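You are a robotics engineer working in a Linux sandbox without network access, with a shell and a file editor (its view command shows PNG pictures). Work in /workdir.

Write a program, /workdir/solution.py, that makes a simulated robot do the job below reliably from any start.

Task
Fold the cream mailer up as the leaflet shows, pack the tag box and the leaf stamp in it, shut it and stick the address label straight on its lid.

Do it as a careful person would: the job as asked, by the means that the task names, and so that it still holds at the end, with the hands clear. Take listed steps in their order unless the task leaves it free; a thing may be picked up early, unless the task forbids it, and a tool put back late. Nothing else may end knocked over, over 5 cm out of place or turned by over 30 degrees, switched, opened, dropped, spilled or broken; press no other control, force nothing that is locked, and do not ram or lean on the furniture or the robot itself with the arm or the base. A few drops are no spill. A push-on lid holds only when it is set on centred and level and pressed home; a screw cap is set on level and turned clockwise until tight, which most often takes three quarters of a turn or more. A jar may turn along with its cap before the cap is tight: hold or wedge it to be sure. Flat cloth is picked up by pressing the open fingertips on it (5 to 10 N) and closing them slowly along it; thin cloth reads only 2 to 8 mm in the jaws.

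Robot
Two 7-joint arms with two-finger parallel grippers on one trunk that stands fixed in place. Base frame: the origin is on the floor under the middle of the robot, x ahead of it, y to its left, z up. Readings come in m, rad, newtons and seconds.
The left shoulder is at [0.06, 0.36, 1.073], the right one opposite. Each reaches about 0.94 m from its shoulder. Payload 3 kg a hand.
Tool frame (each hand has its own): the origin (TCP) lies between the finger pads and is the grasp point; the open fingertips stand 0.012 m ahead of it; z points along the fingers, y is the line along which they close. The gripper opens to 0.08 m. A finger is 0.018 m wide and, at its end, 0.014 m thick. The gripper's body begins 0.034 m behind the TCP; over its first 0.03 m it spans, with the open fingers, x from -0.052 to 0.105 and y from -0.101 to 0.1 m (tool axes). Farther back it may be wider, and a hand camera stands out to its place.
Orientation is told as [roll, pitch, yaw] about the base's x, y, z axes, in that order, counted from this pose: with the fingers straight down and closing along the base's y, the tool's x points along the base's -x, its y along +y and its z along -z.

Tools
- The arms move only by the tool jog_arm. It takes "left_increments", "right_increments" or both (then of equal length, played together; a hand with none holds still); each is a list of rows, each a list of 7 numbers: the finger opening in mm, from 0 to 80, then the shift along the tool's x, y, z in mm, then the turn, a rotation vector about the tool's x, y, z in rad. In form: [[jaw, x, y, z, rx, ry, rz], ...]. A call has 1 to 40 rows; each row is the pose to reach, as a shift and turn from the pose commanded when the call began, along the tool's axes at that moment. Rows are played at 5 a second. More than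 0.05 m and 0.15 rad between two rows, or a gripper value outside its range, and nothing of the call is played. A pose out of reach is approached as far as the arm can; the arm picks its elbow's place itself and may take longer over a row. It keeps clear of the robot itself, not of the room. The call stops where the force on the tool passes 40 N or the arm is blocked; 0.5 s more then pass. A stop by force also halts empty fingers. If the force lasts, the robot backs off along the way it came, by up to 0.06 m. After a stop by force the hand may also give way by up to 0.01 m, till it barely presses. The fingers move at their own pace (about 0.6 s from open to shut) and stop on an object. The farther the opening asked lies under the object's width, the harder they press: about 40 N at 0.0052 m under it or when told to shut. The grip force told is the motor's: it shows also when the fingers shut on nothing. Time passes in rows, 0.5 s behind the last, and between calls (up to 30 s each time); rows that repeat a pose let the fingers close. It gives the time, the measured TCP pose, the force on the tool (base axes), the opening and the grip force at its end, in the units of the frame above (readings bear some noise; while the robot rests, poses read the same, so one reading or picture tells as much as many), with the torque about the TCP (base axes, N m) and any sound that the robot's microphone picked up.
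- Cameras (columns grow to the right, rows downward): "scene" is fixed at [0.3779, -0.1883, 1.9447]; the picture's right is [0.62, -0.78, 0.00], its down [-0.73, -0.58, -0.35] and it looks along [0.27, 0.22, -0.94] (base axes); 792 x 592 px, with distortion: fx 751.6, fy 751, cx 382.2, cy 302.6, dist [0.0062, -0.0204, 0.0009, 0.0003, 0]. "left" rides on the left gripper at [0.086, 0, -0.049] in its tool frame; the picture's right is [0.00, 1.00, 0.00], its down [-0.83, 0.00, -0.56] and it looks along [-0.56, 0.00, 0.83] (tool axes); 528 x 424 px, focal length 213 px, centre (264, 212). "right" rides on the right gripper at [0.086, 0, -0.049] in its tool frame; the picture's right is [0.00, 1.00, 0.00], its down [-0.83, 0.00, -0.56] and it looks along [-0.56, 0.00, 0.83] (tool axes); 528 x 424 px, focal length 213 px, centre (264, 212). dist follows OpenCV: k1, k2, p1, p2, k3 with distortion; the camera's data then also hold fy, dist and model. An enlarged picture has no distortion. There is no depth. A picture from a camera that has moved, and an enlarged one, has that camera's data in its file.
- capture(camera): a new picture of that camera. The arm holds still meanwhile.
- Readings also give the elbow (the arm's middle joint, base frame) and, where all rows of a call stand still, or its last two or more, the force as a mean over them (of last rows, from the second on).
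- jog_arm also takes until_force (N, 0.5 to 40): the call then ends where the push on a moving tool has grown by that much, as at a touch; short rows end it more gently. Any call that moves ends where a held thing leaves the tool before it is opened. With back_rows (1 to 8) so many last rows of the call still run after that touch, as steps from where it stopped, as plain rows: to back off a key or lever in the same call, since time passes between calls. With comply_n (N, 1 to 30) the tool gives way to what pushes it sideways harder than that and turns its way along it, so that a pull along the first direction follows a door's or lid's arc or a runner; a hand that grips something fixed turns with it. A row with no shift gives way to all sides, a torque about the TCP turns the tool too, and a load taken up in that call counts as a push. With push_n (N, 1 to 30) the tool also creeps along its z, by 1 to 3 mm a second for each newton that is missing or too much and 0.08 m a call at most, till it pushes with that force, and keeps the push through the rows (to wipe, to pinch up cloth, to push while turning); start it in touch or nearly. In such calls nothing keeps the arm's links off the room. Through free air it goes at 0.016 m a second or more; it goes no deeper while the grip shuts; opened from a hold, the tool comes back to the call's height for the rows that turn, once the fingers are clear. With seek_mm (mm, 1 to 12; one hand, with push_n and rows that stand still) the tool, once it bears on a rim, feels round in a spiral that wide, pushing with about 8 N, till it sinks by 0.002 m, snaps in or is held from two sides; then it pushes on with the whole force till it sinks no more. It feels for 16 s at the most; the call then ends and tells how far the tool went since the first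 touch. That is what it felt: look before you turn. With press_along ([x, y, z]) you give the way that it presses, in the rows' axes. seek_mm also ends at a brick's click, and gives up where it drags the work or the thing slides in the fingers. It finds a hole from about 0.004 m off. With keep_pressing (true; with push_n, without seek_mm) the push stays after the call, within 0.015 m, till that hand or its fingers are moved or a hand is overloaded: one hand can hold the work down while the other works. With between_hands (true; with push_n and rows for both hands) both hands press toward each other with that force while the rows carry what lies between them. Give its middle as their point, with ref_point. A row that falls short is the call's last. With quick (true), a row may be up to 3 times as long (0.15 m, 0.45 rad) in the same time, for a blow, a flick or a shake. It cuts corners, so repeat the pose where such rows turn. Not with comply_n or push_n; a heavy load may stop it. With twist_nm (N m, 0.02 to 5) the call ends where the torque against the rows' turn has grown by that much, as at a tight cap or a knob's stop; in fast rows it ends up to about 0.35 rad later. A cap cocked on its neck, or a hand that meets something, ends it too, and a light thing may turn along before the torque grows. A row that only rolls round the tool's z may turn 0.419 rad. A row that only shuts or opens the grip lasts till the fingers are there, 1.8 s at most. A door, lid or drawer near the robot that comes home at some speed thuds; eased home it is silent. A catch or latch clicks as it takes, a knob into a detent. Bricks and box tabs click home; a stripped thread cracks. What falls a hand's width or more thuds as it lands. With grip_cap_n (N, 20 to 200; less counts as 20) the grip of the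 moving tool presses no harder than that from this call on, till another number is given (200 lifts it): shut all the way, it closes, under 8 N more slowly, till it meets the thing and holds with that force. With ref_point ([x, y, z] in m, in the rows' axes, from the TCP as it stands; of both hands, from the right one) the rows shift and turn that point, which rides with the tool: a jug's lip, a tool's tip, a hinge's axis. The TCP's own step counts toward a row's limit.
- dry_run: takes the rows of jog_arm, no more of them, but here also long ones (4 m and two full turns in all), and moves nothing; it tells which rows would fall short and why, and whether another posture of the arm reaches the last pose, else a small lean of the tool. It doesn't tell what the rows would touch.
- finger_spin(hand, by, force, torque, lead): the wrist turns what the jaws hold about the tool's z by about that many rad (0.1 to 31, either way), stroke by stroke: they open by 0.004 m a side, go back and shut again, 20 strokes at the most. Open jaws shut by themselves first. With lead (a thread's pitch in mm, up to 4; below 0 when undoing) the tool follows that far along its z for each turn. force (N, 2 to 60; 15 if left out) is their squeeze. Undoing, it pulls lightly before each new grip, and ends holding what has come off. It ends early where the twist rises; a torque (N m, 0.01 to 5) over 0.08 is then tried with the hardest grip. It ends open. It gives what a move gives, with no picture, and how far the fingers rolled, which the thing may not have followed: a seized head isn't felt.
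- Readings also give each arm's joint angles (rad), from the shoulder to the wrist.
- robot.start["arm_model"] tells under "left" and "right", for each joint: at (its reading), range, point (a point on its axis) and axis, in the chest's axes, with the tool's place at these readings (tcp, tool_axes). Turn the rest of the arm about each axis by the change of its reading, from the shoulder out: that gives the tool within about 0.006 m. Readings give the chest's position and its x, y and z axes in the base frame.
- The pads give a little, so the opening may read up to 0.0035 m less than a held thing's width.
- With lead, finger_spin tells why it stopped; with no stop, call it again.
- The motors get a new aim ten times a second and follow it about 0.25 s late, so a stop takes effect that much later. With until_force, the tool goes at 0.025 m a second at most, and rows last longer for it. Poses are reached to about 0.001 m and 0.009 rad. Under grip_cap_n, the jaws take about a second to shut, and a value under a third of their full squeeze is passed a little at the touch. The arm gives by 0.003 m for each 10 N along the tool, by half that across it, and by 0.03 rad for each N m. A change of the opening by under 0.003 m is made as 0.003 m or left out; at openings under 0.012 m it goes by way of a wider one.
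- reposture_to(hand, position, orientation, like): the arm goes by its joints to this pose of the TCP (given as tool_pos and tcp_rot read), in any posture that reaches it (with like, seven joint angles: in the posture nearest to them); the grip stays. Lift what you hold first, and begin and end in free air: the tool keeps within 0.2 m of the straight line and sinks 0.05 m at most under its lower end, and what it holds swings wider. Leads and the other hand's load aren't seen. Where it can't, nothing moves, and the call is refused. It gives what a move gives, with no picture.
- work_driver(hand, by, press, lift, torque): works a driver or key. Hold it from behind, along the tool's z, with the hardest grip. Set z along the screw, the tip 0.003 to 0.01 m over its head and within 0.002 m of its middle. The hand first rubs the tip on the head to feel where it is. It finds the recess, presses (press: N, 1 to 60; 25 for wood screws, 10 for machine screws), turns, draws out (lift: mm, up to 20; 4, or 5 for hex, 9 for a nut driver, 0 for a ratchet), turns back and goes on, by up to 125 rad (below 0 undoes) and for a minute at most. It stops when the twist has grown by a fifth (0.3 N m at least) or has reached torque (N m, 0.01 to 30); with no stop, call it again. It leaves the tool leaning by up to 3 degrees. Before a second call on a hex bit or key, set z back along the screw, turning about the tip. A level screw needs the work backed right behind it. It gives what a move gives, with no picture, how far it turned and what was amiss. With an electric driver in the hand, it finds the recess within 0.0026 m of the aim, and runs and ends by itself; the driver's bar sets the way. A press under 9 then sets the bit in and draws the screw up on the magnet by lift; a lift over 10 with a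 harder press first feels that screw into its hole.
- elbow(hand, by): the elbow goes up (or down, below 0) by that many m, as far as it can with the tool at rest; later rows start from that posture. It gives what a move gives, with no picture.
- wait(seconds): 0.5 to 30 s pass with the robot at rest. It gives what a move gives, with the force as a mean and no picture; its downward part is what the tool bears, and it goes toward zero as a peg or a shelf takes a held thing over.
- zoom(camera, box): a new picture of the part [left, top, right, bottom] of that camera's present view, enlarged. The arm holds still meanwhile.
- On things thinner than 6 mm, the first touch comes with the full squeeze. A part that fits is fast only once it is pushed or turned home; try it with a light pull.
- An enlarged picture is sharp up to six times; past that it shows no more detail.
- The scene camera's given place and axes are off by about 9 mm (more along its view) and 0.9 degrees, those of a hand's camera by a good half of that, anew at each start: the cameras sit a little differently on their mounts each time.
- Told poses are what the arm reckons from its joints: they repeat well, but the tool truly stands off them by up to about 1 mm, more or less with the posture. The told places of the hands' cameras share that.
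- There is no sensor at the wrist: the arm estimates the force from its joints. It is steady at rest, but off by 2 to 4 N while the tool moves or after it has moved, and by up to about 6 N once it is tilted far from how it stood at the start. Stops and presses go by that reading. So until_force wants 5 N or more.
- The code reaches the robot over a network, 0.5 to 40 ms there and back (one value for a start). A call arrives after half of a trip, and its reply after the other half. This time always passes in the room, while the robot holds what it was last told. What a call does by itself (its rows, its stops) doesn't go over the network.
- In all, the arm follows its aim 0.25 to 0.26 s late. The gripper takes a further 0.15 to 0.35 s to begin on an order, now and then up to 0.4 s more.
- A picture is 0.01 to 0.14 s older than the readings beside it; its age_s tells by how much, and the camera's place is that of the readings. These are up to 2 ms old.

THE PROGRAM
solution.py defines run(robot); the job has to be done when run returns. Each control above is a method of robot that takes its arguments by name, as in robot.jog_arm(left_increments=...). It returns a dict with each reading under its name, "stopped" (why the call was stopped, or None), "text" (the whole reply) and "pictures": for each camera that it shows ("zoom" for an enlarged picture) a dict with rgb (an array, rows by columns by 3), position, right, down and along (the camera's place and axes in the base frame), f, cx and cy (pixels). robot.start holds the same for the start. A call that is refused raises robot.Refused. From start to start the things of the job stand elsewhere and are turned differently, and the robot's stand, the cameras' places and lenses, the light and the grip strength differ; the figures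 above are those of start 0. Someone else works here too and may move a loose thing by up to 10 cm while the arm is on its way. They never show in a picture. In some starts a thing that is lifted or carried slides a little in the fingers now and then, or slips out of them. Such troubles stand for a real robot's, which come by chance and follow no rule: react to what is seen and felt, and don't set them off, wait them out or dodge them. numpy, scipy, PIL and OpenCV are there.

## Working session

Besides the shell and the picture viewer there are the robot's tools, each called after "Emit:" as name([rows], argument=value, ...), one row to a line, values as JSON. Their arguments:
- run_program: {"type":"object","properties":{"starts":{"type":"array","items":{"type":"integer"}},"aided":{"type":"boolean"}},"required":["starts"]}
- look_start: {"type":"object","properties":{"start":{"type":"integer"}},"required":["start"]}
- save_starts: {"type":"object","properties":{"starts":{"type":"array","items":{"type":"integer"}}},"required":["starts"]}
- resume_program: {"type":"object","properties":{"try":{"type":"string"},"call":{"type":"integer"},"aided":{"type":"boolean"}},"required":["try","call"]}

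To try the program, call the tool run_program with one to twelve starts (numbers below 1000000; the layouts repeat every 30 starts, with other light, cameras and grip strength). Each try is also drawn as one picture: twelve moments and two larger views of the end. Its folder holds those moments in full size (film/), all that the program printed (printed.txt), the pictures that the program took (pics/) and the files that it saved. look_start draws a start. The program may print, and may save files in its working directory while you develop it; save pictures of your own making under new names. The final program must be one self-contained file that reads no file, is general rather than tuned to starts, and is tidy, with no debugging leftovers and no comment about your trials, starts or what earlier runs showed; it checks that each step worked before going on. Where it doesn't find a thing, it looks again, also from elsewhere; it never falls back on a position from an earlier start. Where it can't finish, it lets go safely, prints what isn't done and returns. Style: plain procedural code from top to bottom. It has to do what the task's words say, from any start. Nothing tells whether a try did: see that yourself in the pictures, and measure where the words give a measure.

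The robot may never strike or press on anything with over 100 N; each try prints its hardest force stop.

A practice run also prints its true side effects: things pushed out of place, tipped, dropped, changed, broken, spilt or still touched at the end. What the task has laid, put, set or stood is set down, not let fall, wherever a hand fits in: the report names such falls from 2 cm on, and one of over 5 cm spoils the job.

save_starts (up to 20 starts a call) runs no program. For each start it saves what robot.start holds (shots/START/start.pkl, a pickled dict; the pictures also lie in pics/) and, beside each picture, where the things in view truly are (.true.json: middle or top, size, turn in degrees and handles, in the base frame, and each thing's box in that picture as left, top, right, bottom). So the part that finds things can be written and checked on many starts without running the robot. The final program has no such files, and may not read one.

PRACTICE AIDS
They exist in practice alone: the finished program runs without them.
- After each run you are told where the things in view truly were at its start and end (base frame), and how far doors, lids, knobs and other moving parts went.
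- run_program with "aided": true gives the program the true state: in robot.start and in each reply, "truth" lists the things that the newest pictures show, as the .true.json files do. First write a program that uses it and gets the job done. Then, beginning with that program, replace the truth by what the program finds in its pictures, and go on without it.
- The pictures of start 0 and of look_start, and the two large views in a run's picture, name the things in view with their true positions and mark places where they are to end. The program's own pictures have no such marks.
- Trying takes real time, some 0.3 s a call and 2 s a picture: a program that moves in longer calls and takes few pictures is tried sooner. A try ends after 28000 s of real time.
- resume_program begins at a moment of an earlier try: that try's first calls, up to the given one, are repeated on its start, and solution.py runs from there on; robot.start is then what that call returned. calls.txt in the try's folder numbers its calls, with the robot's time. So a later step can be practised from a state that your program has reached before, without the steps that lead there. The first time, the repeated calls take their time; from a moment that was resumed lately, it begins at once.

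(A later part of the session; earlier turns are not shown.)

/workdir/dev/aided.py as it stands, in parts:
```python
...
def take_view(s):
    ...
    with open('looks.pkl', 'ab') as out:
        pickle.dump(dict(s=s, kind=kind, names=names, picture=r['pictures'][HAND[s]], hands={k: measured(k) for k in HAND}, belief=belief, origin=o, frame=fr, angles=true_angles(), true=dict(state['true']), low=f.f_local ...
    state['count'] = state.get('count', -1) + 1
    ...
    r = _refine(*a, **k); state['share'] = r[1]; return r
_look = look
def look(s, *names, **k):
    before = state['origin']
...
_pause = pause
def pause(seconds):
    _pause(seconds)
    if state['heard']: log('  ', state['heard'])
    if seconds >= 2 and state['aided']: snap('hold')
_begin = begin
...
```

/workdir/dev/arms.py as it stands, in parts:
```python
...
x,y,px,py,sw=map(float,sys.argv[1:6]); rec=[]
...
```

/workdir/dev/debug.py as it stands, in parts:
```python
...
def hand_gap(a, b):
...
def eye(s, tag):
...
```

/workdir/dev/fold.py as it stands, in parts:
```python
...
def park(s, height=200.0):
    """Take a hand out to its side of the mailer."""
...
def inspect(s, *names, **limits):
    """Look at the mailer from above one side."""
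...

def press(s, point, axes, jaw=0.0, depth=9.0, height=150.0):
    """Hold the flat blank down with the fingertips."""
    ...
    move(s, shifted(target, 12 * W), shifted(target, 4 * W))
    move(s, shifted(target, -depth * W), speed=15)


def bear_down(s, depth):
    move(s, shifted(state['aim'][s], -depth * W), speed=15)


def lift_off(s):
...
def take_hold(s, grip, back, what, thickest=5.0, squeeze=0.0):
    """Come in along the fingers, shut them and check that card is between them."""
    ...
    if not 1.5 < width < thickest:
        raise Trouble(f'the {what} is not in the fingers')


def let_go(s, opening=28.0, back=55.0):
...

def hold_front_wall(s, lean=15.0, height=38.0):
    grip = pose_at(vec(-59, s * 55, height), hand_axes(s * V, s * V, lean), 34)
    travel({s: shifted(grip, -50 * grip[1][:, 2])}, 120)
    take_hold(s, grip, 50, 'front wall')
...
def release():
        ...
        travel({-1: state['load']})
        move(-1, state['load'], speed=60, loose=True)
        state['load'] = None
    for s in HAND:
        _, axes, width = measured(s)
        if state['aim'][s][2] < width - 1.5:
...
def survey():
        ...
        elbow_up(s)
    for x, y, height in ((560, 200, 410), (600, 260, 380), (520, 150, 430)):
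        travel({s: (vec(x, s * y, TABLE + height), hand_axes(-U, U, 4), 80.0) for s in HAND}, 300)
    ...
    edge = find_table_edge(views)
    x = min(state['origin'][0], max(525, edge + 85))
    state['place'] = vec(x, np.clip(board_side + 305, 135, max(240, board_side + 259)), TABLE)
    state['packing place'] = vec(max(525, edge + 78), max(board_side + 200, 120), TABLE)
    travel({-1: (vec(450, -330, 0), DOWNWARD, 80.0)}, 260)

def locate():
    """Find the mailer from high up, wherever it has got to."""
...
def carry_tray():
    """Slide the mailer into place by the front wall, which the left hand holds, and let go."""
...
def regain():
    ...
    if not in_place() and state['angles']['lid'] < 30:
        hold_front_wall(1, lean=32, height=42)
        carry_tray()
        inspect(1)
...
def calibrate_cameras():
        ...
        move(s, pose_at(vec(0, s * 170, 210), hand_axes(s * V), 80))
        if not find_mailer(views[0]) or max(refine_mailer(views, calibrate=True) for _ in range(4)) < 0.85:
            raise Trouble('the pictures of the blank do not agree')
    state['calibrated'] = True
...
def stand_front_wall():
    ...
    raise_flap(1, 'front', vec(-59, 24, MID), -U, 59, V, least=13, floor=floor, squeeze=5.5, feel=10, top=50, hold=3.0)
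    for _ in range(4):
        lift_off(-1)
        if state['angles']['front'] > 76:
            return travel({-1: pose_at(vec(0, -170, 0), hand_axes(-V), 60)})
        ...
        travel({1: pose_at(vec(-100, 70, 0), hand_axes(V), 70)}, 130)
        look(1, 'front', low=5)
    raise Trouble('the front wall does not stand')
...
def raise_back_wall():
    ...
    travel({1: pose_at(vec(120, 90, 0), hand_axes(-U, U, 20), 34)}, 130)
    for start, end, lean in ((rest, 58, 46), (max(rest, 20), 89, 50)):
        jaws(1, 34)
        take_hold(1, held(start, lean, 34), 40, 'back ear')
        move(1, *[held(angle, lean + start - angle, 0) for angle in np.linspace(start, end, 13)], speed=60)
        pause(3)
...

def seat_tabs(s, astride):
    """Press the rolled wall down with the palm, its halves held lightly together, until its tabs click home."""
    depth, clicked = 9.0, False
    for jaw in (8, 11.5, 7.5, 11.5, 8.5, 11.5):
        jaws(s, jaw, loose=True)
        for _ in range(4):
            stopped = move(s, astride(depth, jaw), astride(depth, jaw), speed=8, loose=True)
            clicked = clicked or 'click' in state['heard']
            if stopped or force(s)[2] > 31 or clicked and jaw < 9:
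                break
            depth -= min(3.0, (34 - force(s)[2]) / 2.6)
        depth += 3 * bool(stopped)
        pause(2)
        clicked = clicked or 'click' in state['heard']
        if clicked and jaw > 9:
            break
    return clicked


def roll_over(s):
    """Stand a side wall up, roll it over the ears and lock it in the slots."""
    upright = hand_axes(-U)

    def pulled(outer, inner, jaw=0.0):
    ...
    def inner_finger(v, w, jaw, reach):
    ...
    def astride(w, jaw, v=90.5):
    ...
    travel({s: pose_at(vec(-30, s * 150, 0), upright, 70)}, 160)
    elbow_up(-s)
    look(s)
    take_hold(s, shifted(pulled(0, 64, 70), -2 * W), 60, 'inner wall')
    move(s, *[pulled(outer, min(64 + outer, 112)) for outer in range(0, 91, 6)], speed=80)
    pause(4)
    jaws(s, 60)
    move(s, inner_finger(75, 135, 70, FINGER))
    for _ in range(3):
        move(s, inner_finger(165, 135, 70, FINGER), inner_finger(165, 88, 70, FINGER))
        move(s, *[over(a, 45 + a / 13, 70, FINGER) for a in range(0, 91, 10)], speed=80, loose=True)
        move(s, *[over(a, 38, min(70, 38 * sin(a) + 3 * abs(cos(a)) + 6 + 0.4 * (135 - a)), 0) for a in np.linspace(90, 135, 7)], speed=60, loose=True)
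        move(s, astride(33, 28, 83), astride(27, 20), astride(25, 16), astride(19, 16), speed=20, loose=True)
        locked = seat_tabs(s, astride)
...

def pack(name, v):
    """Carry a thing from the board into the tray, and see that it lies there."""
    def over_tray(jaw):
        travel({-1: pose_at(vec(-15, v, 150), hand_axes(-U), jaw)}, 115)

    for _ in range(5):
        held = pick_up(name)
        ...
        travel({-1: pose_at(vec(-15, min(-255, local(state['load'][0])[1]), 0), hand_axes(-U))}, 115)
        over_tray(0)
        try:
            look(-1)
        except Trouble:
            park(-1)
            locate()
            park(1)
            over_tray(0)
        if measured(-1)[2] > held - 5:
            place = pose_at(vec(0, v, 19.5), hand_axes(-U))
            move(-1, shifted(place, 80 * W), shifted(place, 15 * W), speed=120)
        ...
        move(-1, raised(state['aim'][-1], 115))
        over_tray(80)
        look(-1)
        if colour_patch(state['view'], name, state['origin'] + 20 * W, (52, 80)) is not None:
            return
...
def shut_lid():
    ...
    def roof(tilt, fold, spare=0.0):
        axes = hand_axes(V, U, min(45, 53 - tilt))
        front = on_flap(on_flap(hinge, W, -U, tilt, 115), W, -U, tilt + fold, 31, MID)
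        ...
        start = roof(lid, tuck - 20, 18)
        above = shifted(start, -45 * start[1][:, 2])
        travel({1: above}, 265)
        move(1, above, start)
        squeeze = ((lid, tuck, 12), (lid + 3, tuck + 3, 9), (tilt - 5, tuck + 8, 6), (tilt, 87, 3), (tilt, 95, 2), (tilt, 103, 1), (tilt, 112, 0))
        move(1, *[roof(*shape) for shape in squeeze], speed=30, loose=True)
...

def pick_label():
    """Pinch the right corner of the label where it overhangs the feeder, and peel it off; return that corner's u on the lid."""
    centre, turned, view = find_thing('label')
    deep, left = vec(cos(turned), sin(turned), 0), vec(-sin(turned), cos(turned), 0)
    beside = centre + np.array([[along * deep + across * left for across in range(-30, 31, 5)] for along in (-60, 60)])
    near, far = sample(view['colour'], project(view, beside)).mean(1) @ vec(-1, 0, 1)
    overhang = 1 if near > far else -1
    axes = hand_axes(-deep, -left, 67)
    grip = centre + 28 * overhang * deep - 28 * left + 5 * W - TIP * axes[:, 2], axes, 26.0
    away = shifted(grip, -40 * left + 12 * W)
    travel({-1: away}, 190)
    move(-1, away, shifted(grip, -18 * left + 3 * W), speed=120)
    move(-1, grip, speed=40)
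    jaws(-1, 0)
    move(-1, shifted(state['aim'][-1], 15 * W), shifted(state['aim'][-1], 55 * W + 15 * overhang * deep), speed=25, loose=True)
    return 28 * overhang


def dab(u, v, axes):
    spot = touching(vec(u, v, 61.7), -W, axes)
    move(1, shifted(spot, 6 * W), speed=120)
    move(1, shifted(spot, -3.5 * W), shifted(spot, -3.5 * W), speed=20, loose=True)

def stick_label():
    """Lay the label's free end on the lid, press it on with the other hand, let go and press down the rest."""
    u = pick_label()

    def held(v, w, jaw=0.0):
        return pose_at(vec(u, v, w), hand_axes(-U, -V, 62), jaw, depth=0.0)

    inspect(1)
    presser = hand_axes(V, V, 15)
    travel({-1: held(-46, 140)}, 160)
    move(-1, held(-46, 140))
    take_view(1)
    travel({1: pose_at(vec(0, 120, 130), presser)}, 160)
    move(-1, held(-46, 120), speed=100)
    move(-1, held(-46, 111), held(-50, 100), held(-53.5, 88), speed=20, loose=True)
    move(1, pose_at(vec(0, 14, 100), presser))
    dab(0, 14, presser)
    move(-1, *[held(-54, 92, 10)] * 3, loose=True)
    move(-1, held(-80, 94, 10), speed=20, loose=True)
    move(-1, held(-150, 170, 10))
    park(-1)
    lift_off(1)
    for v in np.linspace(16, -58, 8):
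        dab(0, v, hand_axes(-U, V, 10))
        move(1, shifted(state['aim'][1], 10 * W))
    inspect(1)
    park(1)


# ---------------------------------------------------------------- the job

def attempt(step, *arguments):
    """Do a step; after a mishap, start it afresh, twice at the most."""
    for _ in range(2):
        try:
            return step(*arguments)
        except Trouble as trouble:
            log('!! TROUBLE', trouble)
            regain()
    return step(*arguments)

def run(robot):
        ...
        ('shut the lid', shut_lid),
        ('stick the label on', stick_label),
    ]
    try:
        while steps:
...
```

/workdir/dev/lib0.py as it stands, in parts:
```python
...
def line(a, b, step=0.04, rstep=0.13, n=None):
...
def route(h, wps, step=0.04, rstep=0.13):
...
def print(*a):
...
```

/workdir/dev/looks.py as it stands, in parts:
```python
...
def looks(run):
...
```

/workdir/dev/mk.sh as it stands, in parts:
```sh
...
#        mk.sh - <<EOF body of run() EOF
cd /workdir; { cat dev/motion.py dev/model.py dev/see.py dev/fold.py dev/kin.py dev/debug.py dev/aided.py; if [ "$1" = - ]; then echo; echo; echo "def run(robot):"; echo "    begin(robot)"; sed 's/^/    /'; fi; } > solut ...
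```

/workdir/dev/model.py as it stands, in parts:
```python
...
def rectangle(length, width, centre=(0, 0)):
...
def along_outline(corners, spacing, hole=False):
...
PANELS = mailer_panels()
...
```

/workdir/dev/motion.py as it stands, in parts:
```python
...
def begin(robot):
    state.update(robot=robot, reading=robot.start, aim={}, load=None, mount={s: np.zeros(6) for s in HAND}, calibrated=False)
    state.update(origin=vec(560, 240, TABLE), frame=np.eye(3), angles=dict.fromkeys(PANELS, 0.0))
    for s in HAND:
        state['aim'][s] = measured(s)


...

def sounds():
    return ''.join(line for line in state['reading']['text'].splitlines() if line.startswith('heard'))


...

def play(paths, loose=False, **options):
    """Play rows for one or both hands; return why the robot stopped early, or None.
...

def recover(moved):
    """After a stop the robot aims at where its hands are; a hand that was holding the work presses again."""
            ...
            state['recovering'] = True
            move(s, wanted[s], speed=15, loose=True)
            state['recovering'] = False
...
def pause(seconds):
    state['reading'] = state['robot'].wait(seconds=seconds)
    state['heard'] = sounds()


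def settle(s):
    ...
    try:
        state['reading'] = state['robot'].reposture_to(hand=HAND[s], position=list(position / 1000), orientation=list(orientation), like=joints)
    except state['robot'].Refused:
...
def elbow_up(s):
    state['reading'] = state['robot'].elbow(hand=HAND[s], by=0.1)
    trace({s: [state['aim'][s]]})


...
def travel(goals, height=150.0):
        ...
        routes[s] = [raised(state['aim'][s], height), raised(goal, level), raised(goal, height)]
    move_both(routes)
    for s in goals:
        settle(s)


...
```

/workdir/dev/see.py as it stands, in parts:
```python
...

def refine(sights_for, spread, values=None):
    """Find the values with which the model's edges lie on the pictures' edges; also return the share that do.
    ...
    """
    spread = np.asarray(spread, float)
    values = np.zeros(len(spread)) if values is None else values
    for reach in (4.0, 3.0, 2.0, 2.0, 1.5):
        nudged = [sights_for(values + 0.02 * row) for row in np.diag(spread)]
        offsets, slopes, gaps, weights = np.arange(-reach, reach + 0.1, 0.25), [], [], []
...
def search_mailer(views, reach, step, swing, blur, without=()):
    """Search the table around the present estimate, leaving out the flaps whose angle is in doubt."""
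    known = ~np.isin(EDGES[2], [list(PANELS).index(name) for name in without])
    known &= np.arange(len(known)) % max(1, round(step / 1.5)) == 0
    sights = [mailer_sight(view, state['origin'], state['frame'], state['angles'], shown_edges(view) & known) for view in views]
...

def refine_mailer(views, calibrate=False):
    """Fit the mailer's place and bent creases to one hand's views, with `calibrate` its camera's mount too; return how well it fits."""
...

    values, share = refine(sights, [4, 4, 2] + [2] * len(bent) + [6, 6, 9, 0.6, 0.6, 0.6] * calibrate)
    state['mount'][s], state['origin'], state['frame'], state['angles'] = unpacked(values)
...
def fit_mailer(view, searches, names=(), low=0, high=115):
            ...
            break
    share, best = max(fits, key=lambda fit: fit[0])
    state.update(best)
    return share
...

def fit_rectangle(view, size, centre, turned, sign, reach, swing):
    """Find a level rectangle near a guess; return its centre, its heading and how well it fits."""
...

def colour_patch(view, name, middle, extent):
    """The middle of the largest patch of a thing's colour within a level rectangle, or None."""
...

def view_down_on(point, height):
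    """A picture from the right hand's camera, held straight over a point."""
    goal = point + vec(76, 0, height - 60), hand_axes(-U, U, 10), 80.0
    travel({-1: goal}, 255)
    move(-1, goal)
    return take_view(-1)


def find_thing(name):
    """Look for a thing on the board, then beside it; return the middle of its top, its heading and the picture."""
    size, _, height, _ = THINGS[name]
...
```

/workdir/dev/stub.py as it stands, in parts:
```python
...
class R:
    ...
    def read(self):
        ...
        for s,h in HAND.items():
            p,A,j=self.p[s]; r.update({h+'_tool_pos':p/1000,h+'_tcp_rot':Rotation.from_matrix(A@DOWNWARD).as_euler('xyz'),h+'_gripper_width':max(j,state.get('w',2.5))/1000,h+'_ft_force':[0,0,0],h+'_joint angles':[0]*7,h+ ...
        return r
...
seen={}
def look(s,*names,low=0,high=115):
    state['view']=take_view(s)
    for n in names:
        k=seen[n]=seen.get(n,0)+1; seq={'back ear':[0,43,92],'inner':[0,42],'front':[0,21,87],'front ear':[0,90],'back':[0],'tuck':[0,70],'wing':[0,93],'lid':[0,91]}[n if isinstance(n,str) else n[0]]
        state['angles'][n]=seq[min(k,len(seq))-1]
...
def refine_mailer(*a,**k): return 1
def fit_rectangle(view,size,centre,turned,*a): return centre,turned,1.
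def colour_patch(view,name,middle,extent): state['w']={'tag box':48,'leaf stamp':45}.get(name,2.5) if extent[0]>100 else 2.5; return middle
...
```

```bash
cd /workdir; python3 - <<'E'
p='dev/see.py'; s=open(p).read()
s=s.replace('''def refine(sights_for, spread, values=None):''','''def refine(sights_for, spread, reaches=(4.0, 3.0, 2.0, 2.0, 1.5)):''')
s=s.replace('''    spread = np.asarray(spread, float)
    values = np.zeros(len(spread)) if values is None else values
    for reach in (4.0, 3.0, 2.0, 2.0, 1.5):
''','''    spread, values = np.asarray(spread, float), np.zeros(len(spread))
    for reach in reaches:
''')
s=s.replace('''def refine_mailer(views, calibrate=False):''','''def refine_mailer(views, calibrate=False, **options):''')
s=s.replace('''[6, 6, 9, 0.6, 0.6, 0.6] * calibrate)''','''[6, 6, 9, 0.6, 0.6, 0.6] * calibrate, **options)''')
s=s.replace('''    known = ~np.isin(EDGES[2], [list(PANELS).index(name) for name in without])
''','''    known = ~np.isin(EDGES[2], [number for number, name in enumerate(PANELS) if name in without or PANELS[name][0] in without])
''')
open(p,'w').write(s)
E
cat > /tmp/t5.py <<'E'
exec(open('dev/tv.py').read())
import copy,glob,sys
rng=np.random.default_rng(1)
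for run in sys.argv[1:]:
    L=looks(run); C=[l for l in L if l['kind']=='calibrate_cameras'][:8]
    for g in (C[:4],C[4:]):
        out=[]
        for trial in range(3):
            state.update(copy.deepcopy(g[0]['belief'])); state['calibrated']=False; s=g[0]['s']
            if trial: state['mount'][s]=state['mount'][s]+rng.normal(size=6)*[4,4,5,.4,.4,.4]
            views=[as_view(s,l['picture']) for l in g]
            ok=find_mailer(views[0])
            refine_mailer(views,calibrate=True,reaches=(16,12,8,6))
            sh=max(refine_mailer(views,calibrate=True) for _ in range(3))
            out.append(f"{ok} {sh:.2f} {err(g[0])}")
        print(run[-2:],s,out,state['mount'][s],flush=True)
E
(python3 /tmp/t5.py 056_start59 056_start0 056_start33 056_start43 > /tmp/r1.txt & python3 /tmp/t5.py 056_start46 056_start47 056_start56 056_start61 > /tmp/r2.txt; wait); cat /tmp/r1.txt /tmp/r2.txt
```

```text
59 1 ['True 0.99 [0.  0.1 0.3]', 'True 0.99 [0.  0.1 0.3]', 'True 0.99 [0.  0.1 0.3]'] [ 1.7  2.3 -0.3 -0.3 -0.9 -0.1]
59 -1 ['True 0.99 [0.2 0.7 0.2]', 'True 0.99 [0.2 0.8 0.2]', 'True 0.99 [0.2 0.8 0.2]'] [ 2.   5.3  8.6 -0.4 -0.3 -0.8]
t0 1 ['True 0.98 [ 0. -1. -0.]', 'True 0.98 [ 0. -1. -0.]', 'True 0.98 [ 0. -1. -0.]'] [ 2.8  2.6 -3.6  0.4  0.  -0. ]
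t0 -1 ['True 0.97 [-1.4  0.1  0.2]', 'True 0.97 [-1.4  0.1  0.2]', 'True 0.97 [-1.4  0.1  0.2]'] [ 1.4 -2.8 -7.5  0.5 -0.1 -0.7]
33 1 ['True 0.99 [-0.1 -0.1  0.3]', 'True 0.99 [-0.1 -0.1  0.3]', 'True 0.99 [-0.1 -0.1  0.3]'] [-1.9 -2.8  6.4  0.1 -0.2 -0.5]
33 -1 ['True 0.99 [-0.1  1.5  0. ]', 'True 0.99 [-0.1  1.5  0. ]', 'True 0.99 [-0.1  1.5  0. ]'] [-0.3  4.3  6.6 -0.   0.4  0.1]
43 1 ['True 0.97 [ 0.2 -0.3  0.2]', 'True 0.97 [ 0.2 -0.3  0.2]', 'True 0.97 [ 0.2 -0.3  0.2]'] [-2.9  5.   0.6  0.2  0.4  0.5]
43 -1 ['True 0.99 [-1.6  0.1  0.4]', 'True 0.99 [-1.6  0.1  0.4]', 'True 0.99 [-1.6  0.1  0.4]'] [ 5.8  0.2  3.6 -0.3 -0.  -0.4]
46 1 ['True 0.98 [ 0.8  1.  -0.1]', 'True 0.98 [ 0.8  1.  -0.1]', 'True 0.98 [ 0.8  1.  -0.1]'] [  0.4   0.1 -10.5   0.1  -0.4  -0.3]
46 -1 ['True 0.99 [ 0.2  1.5 -0.3]', 'True 0.99 [ 0.2  1.5 -0.3]', 'True 0.99 [ 0.2  1.5 -0.3]'] [-1.2 -2.4  3.9  0.3  0.3  0.3]
47 1 ['True 0.98 [ 0.1  0.2 -0. ]', 'True 0.98 [ 0.1  0.2 -0. ]', 'True 0.98 [ 0.1  0.2 -0. ]'] [-0.   1.5 -6.7 -0.4 -0.5  0.3]
47 -1 ['True 0.98 [-1.   0.1 -0.1]', 'True 0.98 [-1.   0.1 -0.1]', 'True 0.98 [-1.   0.1 -0.1]'] [-6.3  0.1 -8.7 -0.   0.8  0.1]
56 1 ['True 0.97 [-0.2 -0.5 -0.3]', 'True 0.97 [-0.2 -0.5 -0.3]', 'True 0.97 [-0.2 -0.5 -0.3]'] [-0.4  4.  -6.3 -0.1 -0.2 -0.3]
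56 -1 ['True 0.99 [-0.6 -1.4 -0.1]', 'True 0.99 [-0.6 -1.4 -0.1]', 'True 0.99 [-0.6 -1.4 -0.1]'] [ 6.   0.8  3.  -0.2  0.  -0.6]
61 1 ['True 0.98 [ 1.1 -0.6  0.2]', 'True 0.98 [ 1.1 -0.6  0.2]', 'True 0.98 [ 1.1 -0.6  0.2]'] [ 4.2 -1.7  4.5 -0.1  0.2 -0.4]
61 -1 ['True 0.99 [-0.6 -0.7  0.1]', 'True 0.99 [-0.6 -0.7  0.1]', 'True 0.99 [-0.5 -0.7  0.1]'] [-2.3 -1.7  0.9  0.5  0.4  0.3]
```

```bash
cd /workdir; python3 - <<'E'
def edit(p,pairs):
    s=open(p).read()
    for a,b in pairs:
        assert s.count(a)==1,(p,a,s.count(a)); s=s.replace(a,b)
    open(p,'w').write(s)
def between(p,start,end,new):
    s=open(p).read(); a=s.index(start); b=s.index(end,a); open(p,'w').write(s[:a]+new+s[b:])
p='dev/motion.py'
between(p,'def play(','def recover(','''def play(paths, loose=False, repeats=4, **options):
    """Play rows for one or both hands; return why the robot stopped early, or None.

    The rows go on after a jolt at the other hand, after the arms have crowded each other, and
    with `loose` after card that the fingers were only pushing has got away from them.
    """
    count = max(len(rows) for rows in paths.values())
    paths = {s: rows + rows[-1:] * (count - len(rows)) for s, rows in paths.items()}
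    for first in range(0, count, 40):
        batch = {s: rows[first:first + 40] for s, rows in paths.items()}
        increments = {HAND[s] + '_increments': [as_row(s, pose) for pose in rows] for s, rows in batch.items()}
        text = call('jog_arm', **increments, **options)
        state['aim'].update({s: rows[-1] for s, rows in batch.items()})
        trace(batch)
        why = state['reading']['stopped'] or ('out of reach' if 'out of reach' in text else None)
        if why is None:
            continue
        recover(batch)
        row, crowded = re.search(r'(?:stopped in|can:) row (\\d+)', text), 'other arm' in text
        jolt = any(f'({HAND[s]} hand): the force' in text for s in HAND if s not in paths)
        if not (row and repeats and (crowded or jolt or loose and 'held thing' in why)):
            return why
        if crowded:
            for s in HAND:
                elbow_up(s)
        done = first + min(int(row.group(1)), len(next(iter(batch.values())))) - 1
        rest = {s: rows_through(s, rows[done:done + 1], 60) + rows[done + 1:] for s, rows in paths.items()}
        return play(rest, loose, repeats - 1, **options)
    return None


''')
edit(p,[('''def sounds():
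    return ''.join(line for line in state['reading']['text'].splitlines() if line.startswith('heard'))
''','''def call(control, **arguments):
    """Use one of the robot's controls; keep its readings and the sounds heard, and return its text."""
    state['reading'] = getattr(state['robot'], control)(**arguments)
    state['heard'] += ''.join(line for line in state['reading']['text'].splitlines() if line.startswith('heard'))
    return state['reading']['text']
'''),
("aim={}, load=None,","aim={}, heard='', load=None,"),
('''    state['reading'] = state['robot'].wait(seconds=seconds)
    state['heard'] = sounds()
''','''    call('wait', seconds=seconds)
'''),
("state['reading'] = state['robot'].reposture_to(hand","call('reposture_to', hand"),
("move(s, wanted[s], speed=15, loose=True)","move(s, wanted[s], speed=15, loose=True, repeats=1)"),
('''    state['reading'] = state['robot'].elbow(hand=HAND[s], by=0.1)
    trace({s: [state['aim'][s]]})
''','''    """Raise an elbow that has swung in toward the other arm."""
    position, axes, _ = measured(s)
    shoulder = vec(60, s * 360, 1073)
    outward = s * unit(np.cross(W, position - 207 * axes[:, 2] - shoulder))
    for _ in range(3):
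        if (1000 * np.array(state['reading'][HAND[s] + '_elbow']) - shoulder) @ outward > -50:
            return
        text = call('elbow', hand=HAND[s], by=0.1)
        trace({s: [state['aim'][s]]})
        if 'out of reach' in text:
            return
'''),
('''    move_both(routes)
    for s in goals:
        settle(s)
''','''    if move_both(routes) == 'out of reach':
        move_both({s: route[-1:] for s, route in routes.items()})
    for s in goals:
        elbow_up(s)
        settle(s)
''')])
p='dev/fold.py'
edit(p,[('''    move(s, shifted(target, -depth * W), speed=15)


''','''    move(s, shifted(target, -depth * W), speed=15)
    if force(s)[2] > 24:
        bear_down(s, (21 - force(s)[2]) / 2.5)


'''),
('''        raise Trouble(f'the {what} is not in the fingers')
''','''        raise Trouble(f'the {what} is not in the fingers')
    elbow_up(s)
'''),
('''def hold_front_wall(s, lean=15.0, height=38.0):
    grip = pose_at(vec(-59, s * 55, height), hand_axes(s * V, s * V, lean), 34)
''','''def hold_front_wall(s):
    grip = pose_at(vec(-59, s * 55, 42), hand_axes(s * V, s * V, 30), 42)
'''),
('''        hold_front_wall(1, lean=32, height=42)
        carry_tray()''','''        hold_front_wall(1)
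        carry_tray()'''),
('''    hold_front_wall(1, lean=32, height=42)
    bear_down''','''    hold_front_wall(1)
    bear_down'''),
('''    for s in HAND:
        elbow_up(s)
    for x, y''','''    for x, y'''),
('''    x = min(state['origin'][0], max(525, edge + 85))
    state['place'] = vec(x, np.clip(board_side + 305, 135, max(240, board_side + 259)), TABLE)
    state['packing place'] = vec(max(525, edge + 78), max(board_side + 200, 120), TABLE)
''','''    x = max(525, edge + 74)
    leftmost = np.interp(x, (535, 580), (245, 200))
    state['place'] = vec(min(state['origin'][0], x), np.clip(board_side + 305, 135, max(leftmost, board_side + 259)), TABLE)
    state['packing place'] = vec(x, np.clip(board_side + 240, 135, max(leftmost + 20, board_side + 200)), TABLE)
'''),
('''        if not find_mailer(views[0]) or max(refine_mailer(views, calibrate=True) for _ in range(4)) < 0.85:
''','''        stages = (16, 12, 8, 6), (4, 3, 2, 2), (4, 3, 2, 2, 1.5)
        if not find_mailer(views[0]) or [refine_mailer(views, calibrate=True, reaches=stage) for stage in stages][-1] < 0.85:
'''),
('''    for _ in range(4):
        lift_off(-1)
        if state['angles']['front'] > 76:''','''    for enough in (82, 82, 78, 75, 75):
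        lift_off(-1)
        if state['angles']['front'] > enough:'''),
("look(1, 'front', low=5)","look(1, 'front', ('front ear', 1), ('front ear', -1), low=-20)"),
('''    for start, end, lean in ((rest, 58, 46), (max(rest, 20), 89, 50)):
        jaws(1, 34)
        take_hold(1, held(start, lean, 34), 40, 'back ear')
''','''    most = np.interp(state['origin'][0], (470, 580), (56, 43))
    for start, end, lean in ((rest, 58, most), (max(rest, 20), 89, most + 4)):
        jaws(1, 34)
        take_hold(1, held(start, lean, 34), 0, 'back ear')
'''),
('''    elbow_up(-s)
    look(s)''','''    look(s)'''),
("[pulled(outer, min(64 + outer, 112)) for outer in range(0, 91, 6)]","[pulled(outer, min(64 + outer, 101)) for outer in range(0, 85, 6)]"),
('''    move(s, inner_finger(75, 135, 70, FINGER))
    for _ in range(3):
        move(s, inner_finger(165, 135, 70, FINGER), inner_finger(165, 88, 70, FINGER))
''','''    move(s, inner_finger(85, 135, 70, FINGER))
    for _ in range(2):
        move(s, inner_finger(178, 135, 70, FINGER), inner_finger(178, 82, 70, FINGER))
'''),
("astride(25, 16), astride(19, 16), speed=20","astride(25, 16), speed=20"),
("min(45, 53 - tilt))","min(np.interp(state['origin'][0], (540, 580), (45, 37)), 53 - tilt))"),
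('''        above = shifted(start, -45 * start[1][:, 2])
        travel({1: above}, 265)
        move(1, above, start)
''','''        travel({1: start}, 250)
        move(1, start, speed=120)
'''),
])
between(p,'def seat_tabs','def roll_over','''def seat_tabs(s, astride):
    """Squeeze a rolled wall so that its tabs stand over the slots, and press it down with the palm till they click home."""
    state['heard'], depth = '', 10.0
    for _ in range(5):
        move(s, astride(20, 15), astride(20, 15), speed=20, loose=True)
        if jaws(s, 7.3, loose=True) < 8.0:
            return False
        for jaw in (7.3, 12):
            jaws(s, jaw, loose=True)
            for _ in range(5):
                stopped = move(s, astride(depth + 1, jaw), astride(depth, jaw), astride(depth, jaw), speed=8, loose=True)
                if stopped or force(s)[2] > 32:
                    break
                depth -= min(3.0, (35.5 - force(s)[2]) / 2.8)
            depth += 2.5 * bool(stopped)
            pause(2)
        if 'click' in state['heard'] and not stopped:
            return True
    return 'click' in state['heard']


''')
between(p,'def pick_label','def dab','''def pick_label():
    """Pinch the right corner of the label where it overhangs the feeder, and peel it off; return that corner's u on the lid."""
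    centre, turned, view = find_thing('label')
    deep, left = vec(cos(turned), sin(turned), 0), vec(-sin(turned), cos(turned), 0)
    beside = centre + np.array([[along * deep + across * left for across in range(-30, 31, 5)] for along in (-60, 60)])
    near, far = sample(view['colour'], project(view, beside)).mean(1) @ vec(-1, 0, 1)
    overhang = 1 if near > far else -1
    axes = hand_axes(-deep, -left, 67)
    grip = centre + 28 * overhang * deep - 28 * left + 5 * W - TIP * axes[:, 2], axes, 26.0
    away = shifted(grip, -40 * left + 12 * W)
    travel({-1: away}, 190)
    move(-1, away, shifted(grip, -18 * left + 3 * W), speed=120)
    if move(-1, grip, speed=40):
        raise Trouble('the fingers do not reach the label')
    jaws(-1, 0)
    state['load'] = shifted(grip, 3 * W, 0.0)
    move(-1, shifted(grip, 15 * W, 0.0), shifted(grip, 55 * W + 15 * overhang * deep, 0.0), speed=25, loose=True)
    return 28 * overhang


''')
between(p,'def stick_label','# ---------------------------------------------------------------- the job','''def stick_label():
    """Lay the label's free end on the lid, press it on with the other hand, let go and press down the rest."""
    def held(v, w, jaw=0.0):
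        return pose_at(vec(u, v, w), twist @ hand_axes(-U, -V, 62), jaw, depth=0.0)

    u, twist = pick_label(), np.eye(3)
    see_mailer(inspect, 1)
    hanging, presser = turn(U, -35), hand_axes(V, V, 15)
    travel({-1: held(-46, 140)}, 160)
    for _ in range(3):
        move(-1, held(-46, 140), speed=60)
        guess = state['origin'] + state['frame'] @ vec(0, -10, 115)
        centre, askew, share = fit_rectangle(take_view(1), THINGS['label'][0], guess, 0.0, 1, 15, 20, state['frame'] @ hanging)
        log('hanging', local(centre), round(askew, 1), round(share, 2))
        if share < 0.6:
            raise Trouble('the label is not in the fingers')
        if abs(askew) < 2.5 and abs(local(centre)[0]) < 4:
            break
        twist = turn(hanging[:, 2], -askew) @ twist
        u -= local(centre)[0] + 44 * sin(-askew)
    travel({1: pose_at(vec(0, 120, 130), presser)}, 160)
    move(-1, held(-46, 120), speed=100)
    move(-1, held(-46, 111), held(-50, 100), held(-53.5, 88), speed=20, loose=True)
    state['load'] = None
    move(1, pose_at(vec(0, 14, 100), presser))
    dab(0, 14, presser)
    move(-1, *[held(-54, 92, 10)] * 3, loose=True)
    move(-1, held(-80, 94, 10), speed=20, loose=True)
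    move(-1, held(-150, 170, 10))
    park(-1)
    lift_off(1)
    for v in np.linspace(16, -58, 8):
        dab(0, v, hand_axes(-U, V, 10))
        move(1, shifted(state['aim'][1], 10 * W))


def check_box():
    """See that the lid is shut and the label lies straight on it, and take the hands clear."""
    lid = inspect(1, 'lid', low=40, high=95)
    guess = state['origin'] + state['frame'] @ vec(0, -18, 62)
    centre, askew, share = fit_rectangle(state['view'], THINGS['label'][0], guess, 0.0, 1, 20, 20, state['frame'])
    log('laid', local(centre), round(askew, 1), round(share, 2))
    park(1)
    if lid < 85 or share < 0.6 or abs(askew) > 6:
        raise Trouble('the label is not seen straight on a shut lid')


''')
edit(p,[("""        ('stick the label on', stick_label),
""","""        ('stick the label on', stick_label),
        ('check the box', check_box),
"""),
('''        try:
            look(-1)
        except Trouble:
            park(-1)
            locate()
            park(1)
            over_tray(0)
''','''        see_mailer(look_into_tray, v, 0.0)
'''),
('''    def over_tray(jaw):
        travel({-1: pose_at(vec(-15, v, 150), hand_axes(-U), jaw)}, 115)

''',''),
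('''        over_tray(0)
        see_mailer''','''        see_mailer'''),
('''        over_tray(80)
        look(-1)
''','''        see_mailer(look_into_tray, v, 80.0)
'''),
('''def pack(name, v):''','''def look_into_tray(v, jaw):
    travel({-1: pose_at(vec(-15, v, 150), hand_axes(-U), jaw)}, 115)
    look(-1)


def pack(name, v):'''),
('''def press(s, point''','''def see_mailer(looking, *arguments):
    """Look at the free-standing mailer; if it has been moved, follow it and look again."""
    try:
        looking(*arguments)
    except Trouble:
        looking(*arguments)


def press(s, point'''),
('''        move(-1, state['load'], speed=60, loose=True)
        state['load'] = None
''','''        move(-1, state['load'], speed=60, loose=True)
        jaws(-1, min(80, measured(-1)[2] + 26))
        state['load'] = None
'''),
])
p='dev/see.py'
between(p,'def fit_rectangle','def colour_patch','''def fit_rectangle(view, size, centre, turned, sign, reach, swing, plane=np.eye(3)):
    """Find a rectangle near a guess; return its centre, its turn within its plane and how well it fits."""
    corners, tangents = along_outline(rectangle(*size), max(size) / 30)

    def sights(values):
        spin = plane @ turn(W, turned + values[3])
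        return [(view, (centre + values[:3] + corners @ spin.T, tangents @ spin.T, np.full(len(corners), sign)))]

    step, blur = (2.5, 1.6) if reach < 60 else (5, 3.0)
    shift, angle = best_place(sights(np.zeros(4)), centre, reach, step, swing, blur)
    centre, turned = centre + shift, turned + angle
    values, share = refine(sights, [5, 5, 4, 3])
    return centre + values[:3], turned + values[3], share


''')
between(p,'def view_down_on','def find_thing','''def view_down_on(point, height):
    """A picture from the right hand's camera, held over a point, or short of it where the arm is stretched."""
    ahead, lean = (np.interp(point[0], (620, 760), span) for span in ((76, 20), (10, -5)))
    goal = point + vec(ahead, 0, height - 60), hand_axes(-U, U, lean), 80.0
    travel({-1: goal}, 255)
    move(-1, goal)
    return take_view(-1)


''')
edit(p,[('''    share, best = max(fits, key=lambda fit: fit[0])
''','''    share, best = max(fits, key=lambda fit: fit[0] - 0.08 * (np.linalg.norm(fit[1]['origin'] - before['origin']) > 15))
''')])
edit('dev/aided.py',[('''    _pause(seconds)
    if state['heard']: log('  ', state['heard'])
''','''    n = len(state['heard']); _pause(seconds)
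    if state['heard'][n:]: log('  ', state['heard'][n:])
'''),("low=f.f_locals.get('low'), high=f.f_locals.get('high')","limits=f.f_locals.get('limits')"),
("_look = look\n","""_fit = fit_mailer
def fit_mailer(*a, **k):
    state['share'] = _fit(*a, **k); return state['share']
_look = look
""")])
E
grep -h "stopped in row" runs/056_start0/calls.txt runs/056_start0/log.txt | head -3; grep -n "force on the tool" dev/debug.py | cut -c1-60; sed -i "s/def look(s,\*names,low=0,high=115):/def look(s,*names,low=0,high=115):\n    names=names[:1]/; s/'lid':\[0,91\]/'lid':[0,91,91]/; s/h+'_grasp_force':0/h+'_grasp_force':0,h+'_elbow':[.1,s*.36,1.4]/" dev/stub.py; python3 dev/stub.py | tail -32 | tr '\n' ' '
```

```text
  t259 L[-32  -4  45] e[-4.2  0.4  8.8] F[0 2 5] GAP11 stopped in row 24 (right hand): force 40 N
41:    log(out + (f" GAP{gap:.0f}" if gap < 15 else ''), *[x
== find the blank    t 6 == slide it within reach    t 18 == measure it    t 47 == crease its left side    floor -2.0 height 0.5 slack -4.5    floor -2.0 height 0.5 slack -4.5    t 114 == crease its right side    floor -2.0 height 0.5 slack -4.5    floor -2.0 height 0.5 slack -4.5    t 181 == stand the front wall up    floor -2.0 height 0.5 slack -10.0    t 251 == fold the right front ear in    t 278 == fold the left front ear in    t 306 == raise the back wall and lock the left side !! TROUBLE a side wall does not lock !! TROUBLE a side wall does not lock Stopped: a side wall does not lock. Not done: raise the back wall and lock the left side; lock the right side; pack the tag box; pack the leaf stamp; fold the tuck flap; fold the left wing; fold the right wing; shut the lid; stick the label on; check the box ok 
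```

```bash
cd /workdir; sed -i 's/u -= local(centre)\[0\] + 44 \* sin(-askew)/u -= local(centre)[0] + 44 * sin(askew)/' dev/fold.py; sed -i "s/max(j,state.get('w',2.5))\/1000/(9.2 if 7<j<8 else max(j,state.get('w',2.5)))\/1000/; s/def fit_rectangle(view,size,centre,turned,\*a)/def fit_rectangle(view,size,centre,turned,*a)/" dev/stub.py; python3 dev/stub.py | tail -24 | tr '\n' ' '; echo; cat > /tmp/t6.py <<'E'
exec(open('dev/tv.py').read())
import copy
for run in ('056_start43','056_start56','056_start61'):
    L=looks(run); k=[i for i,l in enumerate(L) if l['kind']=='stick_label'][0]
    for l,g,pl,r in ((L[k],vec(0,-10,115),turn(U,-35),15),(L[k+1],vec(0,-18,62),np.eye(3),20),(L[k+1],vec(0,-10,115),turn(U,-35),15),(L[k-1],vec(0,-10,115),turn(U,-35),15),(L[k-1],vec(0,-18,62),np.eye(3),20)):
        state.update(copy.deepcopy(l['belief'])); v=as_view(1,l['picture'])
        for t0,d in ((0,0),(10,6)):
            c,a,sh=fit_rectangle(v,(66,84),state['origin']+state['frame']@(g+d*U),t0,1,r,20,state['frame']@pl); x=l['true']['address label']
            print(run[-2:],local(c),round(a,1),round(sh,2),end=' | ')
        print('true',local(1000*np.array(x['centre'])),round(x['yaw']+90-heading(),1))
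E
python3 /tmp/t6.py; for a in "450 240 525 223 -10" "480 135 525 135 -10" "525 200 525 140 -10" "580 175 580 135 -10" "580 240 580 220 -10"; do python3 dev/arms.py $a; done; grep -n "^def " dev/fold.py | awk -F'[:( ]' '{printf "%s:%s ", $1,$3}'
```

```text
   t 306 == raise the back wall and lock the left side    t 397 == lock the right side    t 461 == pack the tag box    t 481 == pack the leaf stamp    t 501 == fold the tuck flap    t 539 == fold the left wing    t 577 == fold the right wing    t 617 == shut the lid    t 646 == stick the label on hanging [  0. -10. 115.] 0.0 1.0    t 707 == check the box laid [  0. -18.  62.] 0.0 1.0    t 713 ok 
43 [  0.8 -12.9 115.5] 1.8 0.92 | 43 [  0.9 -13.5 115.1] 1.3 0.92 | true [  1.5 -12.1 116. ] 0.6
43 [  2.6 -16.4  63.6] -0.4 0.95 | 43 [  2.5 -16.4  63.6] -0.7 0.95 | true [  2.6 -20.1  60. ] 0.6
43 [-13.9   9.3 112.4] 7.3 0.39 | 43 [-10.3   6.5 114.3] 14.3 0.28 | true [  2.6 -20.1  60. ] 0.6
43 [  9.5 -24.9 114.9] -6.6 0.15 | 43 [  8.1 -25.  114.4] -9.8 0.15 | true [  95.2 -307.3  127. ] -8.5
43 [-23.5 -35.1  63.9] -0.5 0.49 | 43 [ 24.2 -38.2  62.3] -1.7 0.5 | true [  95.2 -307.3  127. ] -8.5
56 [ -1.2  -9.4 115.4] 1.5 0.91 | 56 [ -1.3  -9.5 115.3] 1.3 0.91 | true [ -0.7 -10.5 114. ] 0.8
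56 [  1.1 -15.2  62.5] 0.5 1.0 | 56 [  1.1 -15.3  62.4] 0.6 1.0 | true [  1.4 -18.5  60. ] 0.8
56 [-12.9   8.7 113.6] 7.1 0.35 | 56 [-11.8   8.1 113.4] 10.5 0.35 | true [  1.4 -18.5  60. ] 0.8
56 [ 14.8 -24.8 115. ] 4.4 0.11 | 56 [ 14.8 -25.  114.9] 0.6 0.12 | true [ 115.4 -297.3  126. ] -1.1
56 [-23.6 -34.7  63.5] -0.3 0.49 | 56 [ 24.  -38.1  62.3] -1.5 0.5 | true [ 115.4 -297.3  126. ] -1.1
61 [  0.8 -10.7 114.6] 1.8 0.97 | 61 [  0.7 -10.9 114.5] 1.5 0.95 | true [  1.2 -10.2 114. ] 0.9
61 [  2.7 -15.4  61.7] 0.3 1.0 | 61 [  2.7 -15.3  61.9] 0.5 1.0 | true [  2.  -16.3  60. ] 0.9
61 [-16.  -14.5 115.3] -4.2 0.28 | 61 [ -9.5   8.2 114.5] 10.9 0.43 | true [  2.  -16.3  60. ] 0.9
61 [-16.4 -19.3 115. ] -5.2 0.19 | 61 [ 13.  -12.9 114.8] -3.5 0.26 | true [ 191.9 -322.2  126. ] 0.9
61 [-23.3 -35.3  62.8] -0.5 0.49 | 61 [ 24.7 -36.8  62.3] -1.2 0.5 | true [ 191.9 -322.2  126. ] 0.9
['450', '240', '525', '223', '-10'] lift_edge:211 arms=201; lift_edge:215 arms=188 gap=8; fold_front_wall:282 arms=170; fold_front_wall:284 arms=176; raise_back_wall:345 arms=201; raise_back_wall:348 arms=201; roll_over:397 arms=188; roll_over:399 arms=188
['480', '135', '525', '135', '-10'] raise_flap:224 arms=197; lift_edge:208 arms=196; lift_edge:209 arms=194; lift_edge:211 arms=187; lift_edge:215 arms=173 gap=8; stand_front_wall:296 arms=197; stand_front_wall:299 arms=200; fold_front_wall:281 arms=201; fold_front_wall:282 arms=157; fold_front_wall:284 arms=162; stand_front_wall:301 arms=195; roll_over:397 arms=204; roll_over:399 arms=204
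['525', '200', '525', '140', '-10'] lift_edge:211 arms=198; lift_edge:215 arms=185 gap=8; fold_front_wall:282 arms=167; fold_front_wall:284 arms=173; roll_over:397 arms=202; roll_over:399 arms=202
['580', '175', '580', '135', '-10'] lift_edge:209 arms=205; lift_edge:211 arms=198; lift_edge:215 arms=184 gap=8; fold_front_wall:282 arms=167; fold_front_wall:284 arms=173; raise_back_wall:344 reach=699
['580', '240', '580', '220', '-10'] raise_flap:224 reach=703; lift_edge:208 reach=703; lift_edge:209 reach=703; lift_edge:211 reach=703; lift_edge:215 arms=197 reach=703 gap=8; lift_edge:217 reach=703; stand_front_wall:293 reach=703; stand_front_wall:296 reach=701; stand_front_wall:299 reach=704; fold_front_wall:281 reach=704; fold_front_wall:282 arms=178 reach=704; fold_front_wall:284 arms=185 reach=704; stand_front_wall:301 reach=704; stand_front_wall:298 reach=693; raise_back_wall:344 reach=694; raise_back_wall:345 arms=193; raise_back_wall:348 arms=193; roll_over:397 arms=205; roll_over:399 arms=205; view_down_on:246 reach=714; look_into_tray:451 reach=703; pack:465 reach=716; pack:466 reach=718; pack:468 reach=718; pack:469 reach=712
5:park 10:inspect 16:see_mailer 24:press 34:bear_down 38:lift_off 42:take_hold 51:let_go 56:hold_front_wall 62:hold_side_wall 69:hold_lid 77:release 95:survey 114:locate 123:in_place 127:slide_blank 145:carry_tray 154:regain 170:calibrate_cameras 188:feel_table 202:lift_edge 220:raise_flap 233:fold_back_ear 256:crease_side 267:fold_front_wall 287:stand_front_wall 308:fold_front_ear 332:raise_back_wall 353:seat_tabs 374:roll_over 414:close_left_side 422:close_right_side 437:pick_up 450:look_into_tray 455:pack 476:fold_tuck 501:fold_wing 526:shut_lid 565:pick_label 585:dab 591:stick_label 627:check_box 640:attempt 651:run 
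```

```bash
cd /workdir; python3 - <<'E'
p='dev/fold.py'; s=open(p).read()
for a,b in (("max(leftmost + 20, board_side + 200)","max(np.interp(x, (535, 580), (265, 180)), board_side + 200)"),
 ("""    leftmost = np.interp(x, (535, 580), (245, 200))
""",""),("max(leftmost, board_side + 259)","max(np.interp(x, (535, 580), (245, 200)), board_side + 259)"),
 ("held(-46,","held(-50,"),("held(-50, 100), held(-53.5, 88)","held(-54, 100), held(-57.5, 88)"),("held(-54, 92, 10)","held(-58, 92, 10)"),("held(-80, 94","held(-84, 94"),
 ("vec(0, 14, 100)","vec(0, 10, 100)"),("dab(0, 14,","dab(0, 10,"),("np.linspace(16, -58, 8)","np.linspace(12, -62, 8)"),("vec(0, -10, 115)","vec(0, -14, 115)"),("vec(0, -18, 62)","vec(0, -21, 62)")):
    assert a in s,a; s=s.replace(a,b)
open(p,'w').write(s)
E
cat > /tmp/t7.py <<'E'
exec(open('dev/off.py').read())
A={'front':90,('back ear',1):92,('back ear',-1):92,('inner',1):41,('inner',-1):41}
for ear in (0,-13,90):
    g=pose_at(vec(-59,55,42),hand_axes(V,V,30),42); print('hold',ear,clear(g,{**A,('front ear',1):ear},12), '| shut', clear((g[0],g[1],3),{**A,('front ear',1):ear},12,skip=('front',)))
A.update({('front ear',1):91,('front ear',-1):91})
hold=pose_at(vec(-59,-55,42),hand_axes(-V,-V,30),3)
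def held(angle, lean, jaw): return pose_at(on_flap(vec(59, 90, MID), U, W, angle, 33, -41), hand_axes(-U, U, lean), jaw, depth=0.0)
for most in (56,43):
    for a,lean,j in ((0,most,34),(58,most-58,34),(20,most+4,34),(89,most+4-69,3),(89,most+4-69,34)):
        p=held(a,lean,j); print(most,a,lean,clear(p,{**A,'back':min(a,86)},9,skip=(('back ear',1),)),'gap',round(hand_gap(p,hold)))
E
python3 /tmp/t7.py; (python3 dev/reg.py 100 056_start43 056_start56 056_start0 > /tmp/r1.txt &  python3 dev/reg.py 100 056_start61 056_start46 056_start47 056_start33 > /tmp/r2.txt; wait); cat /tmp/r1.txt /tmp/r2.txt
```

```text
hold 0 cam~front earL:9 | shut cam~front earL:9 fing+~front earL:12 fing-~front earL:12
hold -13 cam~front earL:9 | shut cam~front earL:9 fing+~front earL:12 fing-~front earL:12
hold 90 fing+~front earL:11 | shut fing+~front earL:10 fing-~front earL:12
56 0 56  gap 91
56 58 -2  gap 54
56 20 60 box~lid:-3 box~wingL:-3 gap 79
56 89 -9 cam~front:6 box~lid:1 cam~front earL:8 box~wingL:1 gap 32
56 89 -9 cam~front:6 box~lid:1 cam~front earL:8 box~wingL:1 gap 32
43 0 43  gap 84
43 58 -15 cam~front:7 gap 43
43 20 47  gap 74
43 89 -22 cam~front:6 cam~front earL:8 fing+~front earL:9 fing-~front earL:8 gap 27
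43 89 -22 cam~front:6 cam~front earL:8 gap 27
056_start43 27 1 ('front',) 0.41 [-62.8 -53.7   1.3] [np.float64(-18.5)] TROUBLE
056_start43 48 1 (('wing', 1),) 0.60 [-17.4  50.1   0.8] [-91.6] TROUBLE
056_start56 54 -1 (('wing', -1),) 0.59 [-37.2 -27.6  -0. ] [-0.3] TROUBLE
056_start0 24 1 ('front',) 0.67 [ 7.5 -3.9  1.3] [np.float64(-3.2)] TROUBLE
32 share pct [0.41, 0.59, 0.8, 0.91] err [ 1.2  7.1 62.8] time 1.98 2.88
056_start61 60 -1 (('wing', -1),) 0.56 [-33.7 -63.    0.3] [-0.7] TROUBLE
056_start47 30 1 ('front',) 0.86 [ 4.2 -0.6  1.2] [np.float64(-3.2)] TROUBLE
056_start33 33 1 ('front',) 0.53 [-30.8  66.4   0. ] [np.float64(-68.8)] TROUBLE
34 share pct [0.53, 0.68, 0.88, 0.92] err [ 1.1  2.4 66.4] time 1.94 2.54
```

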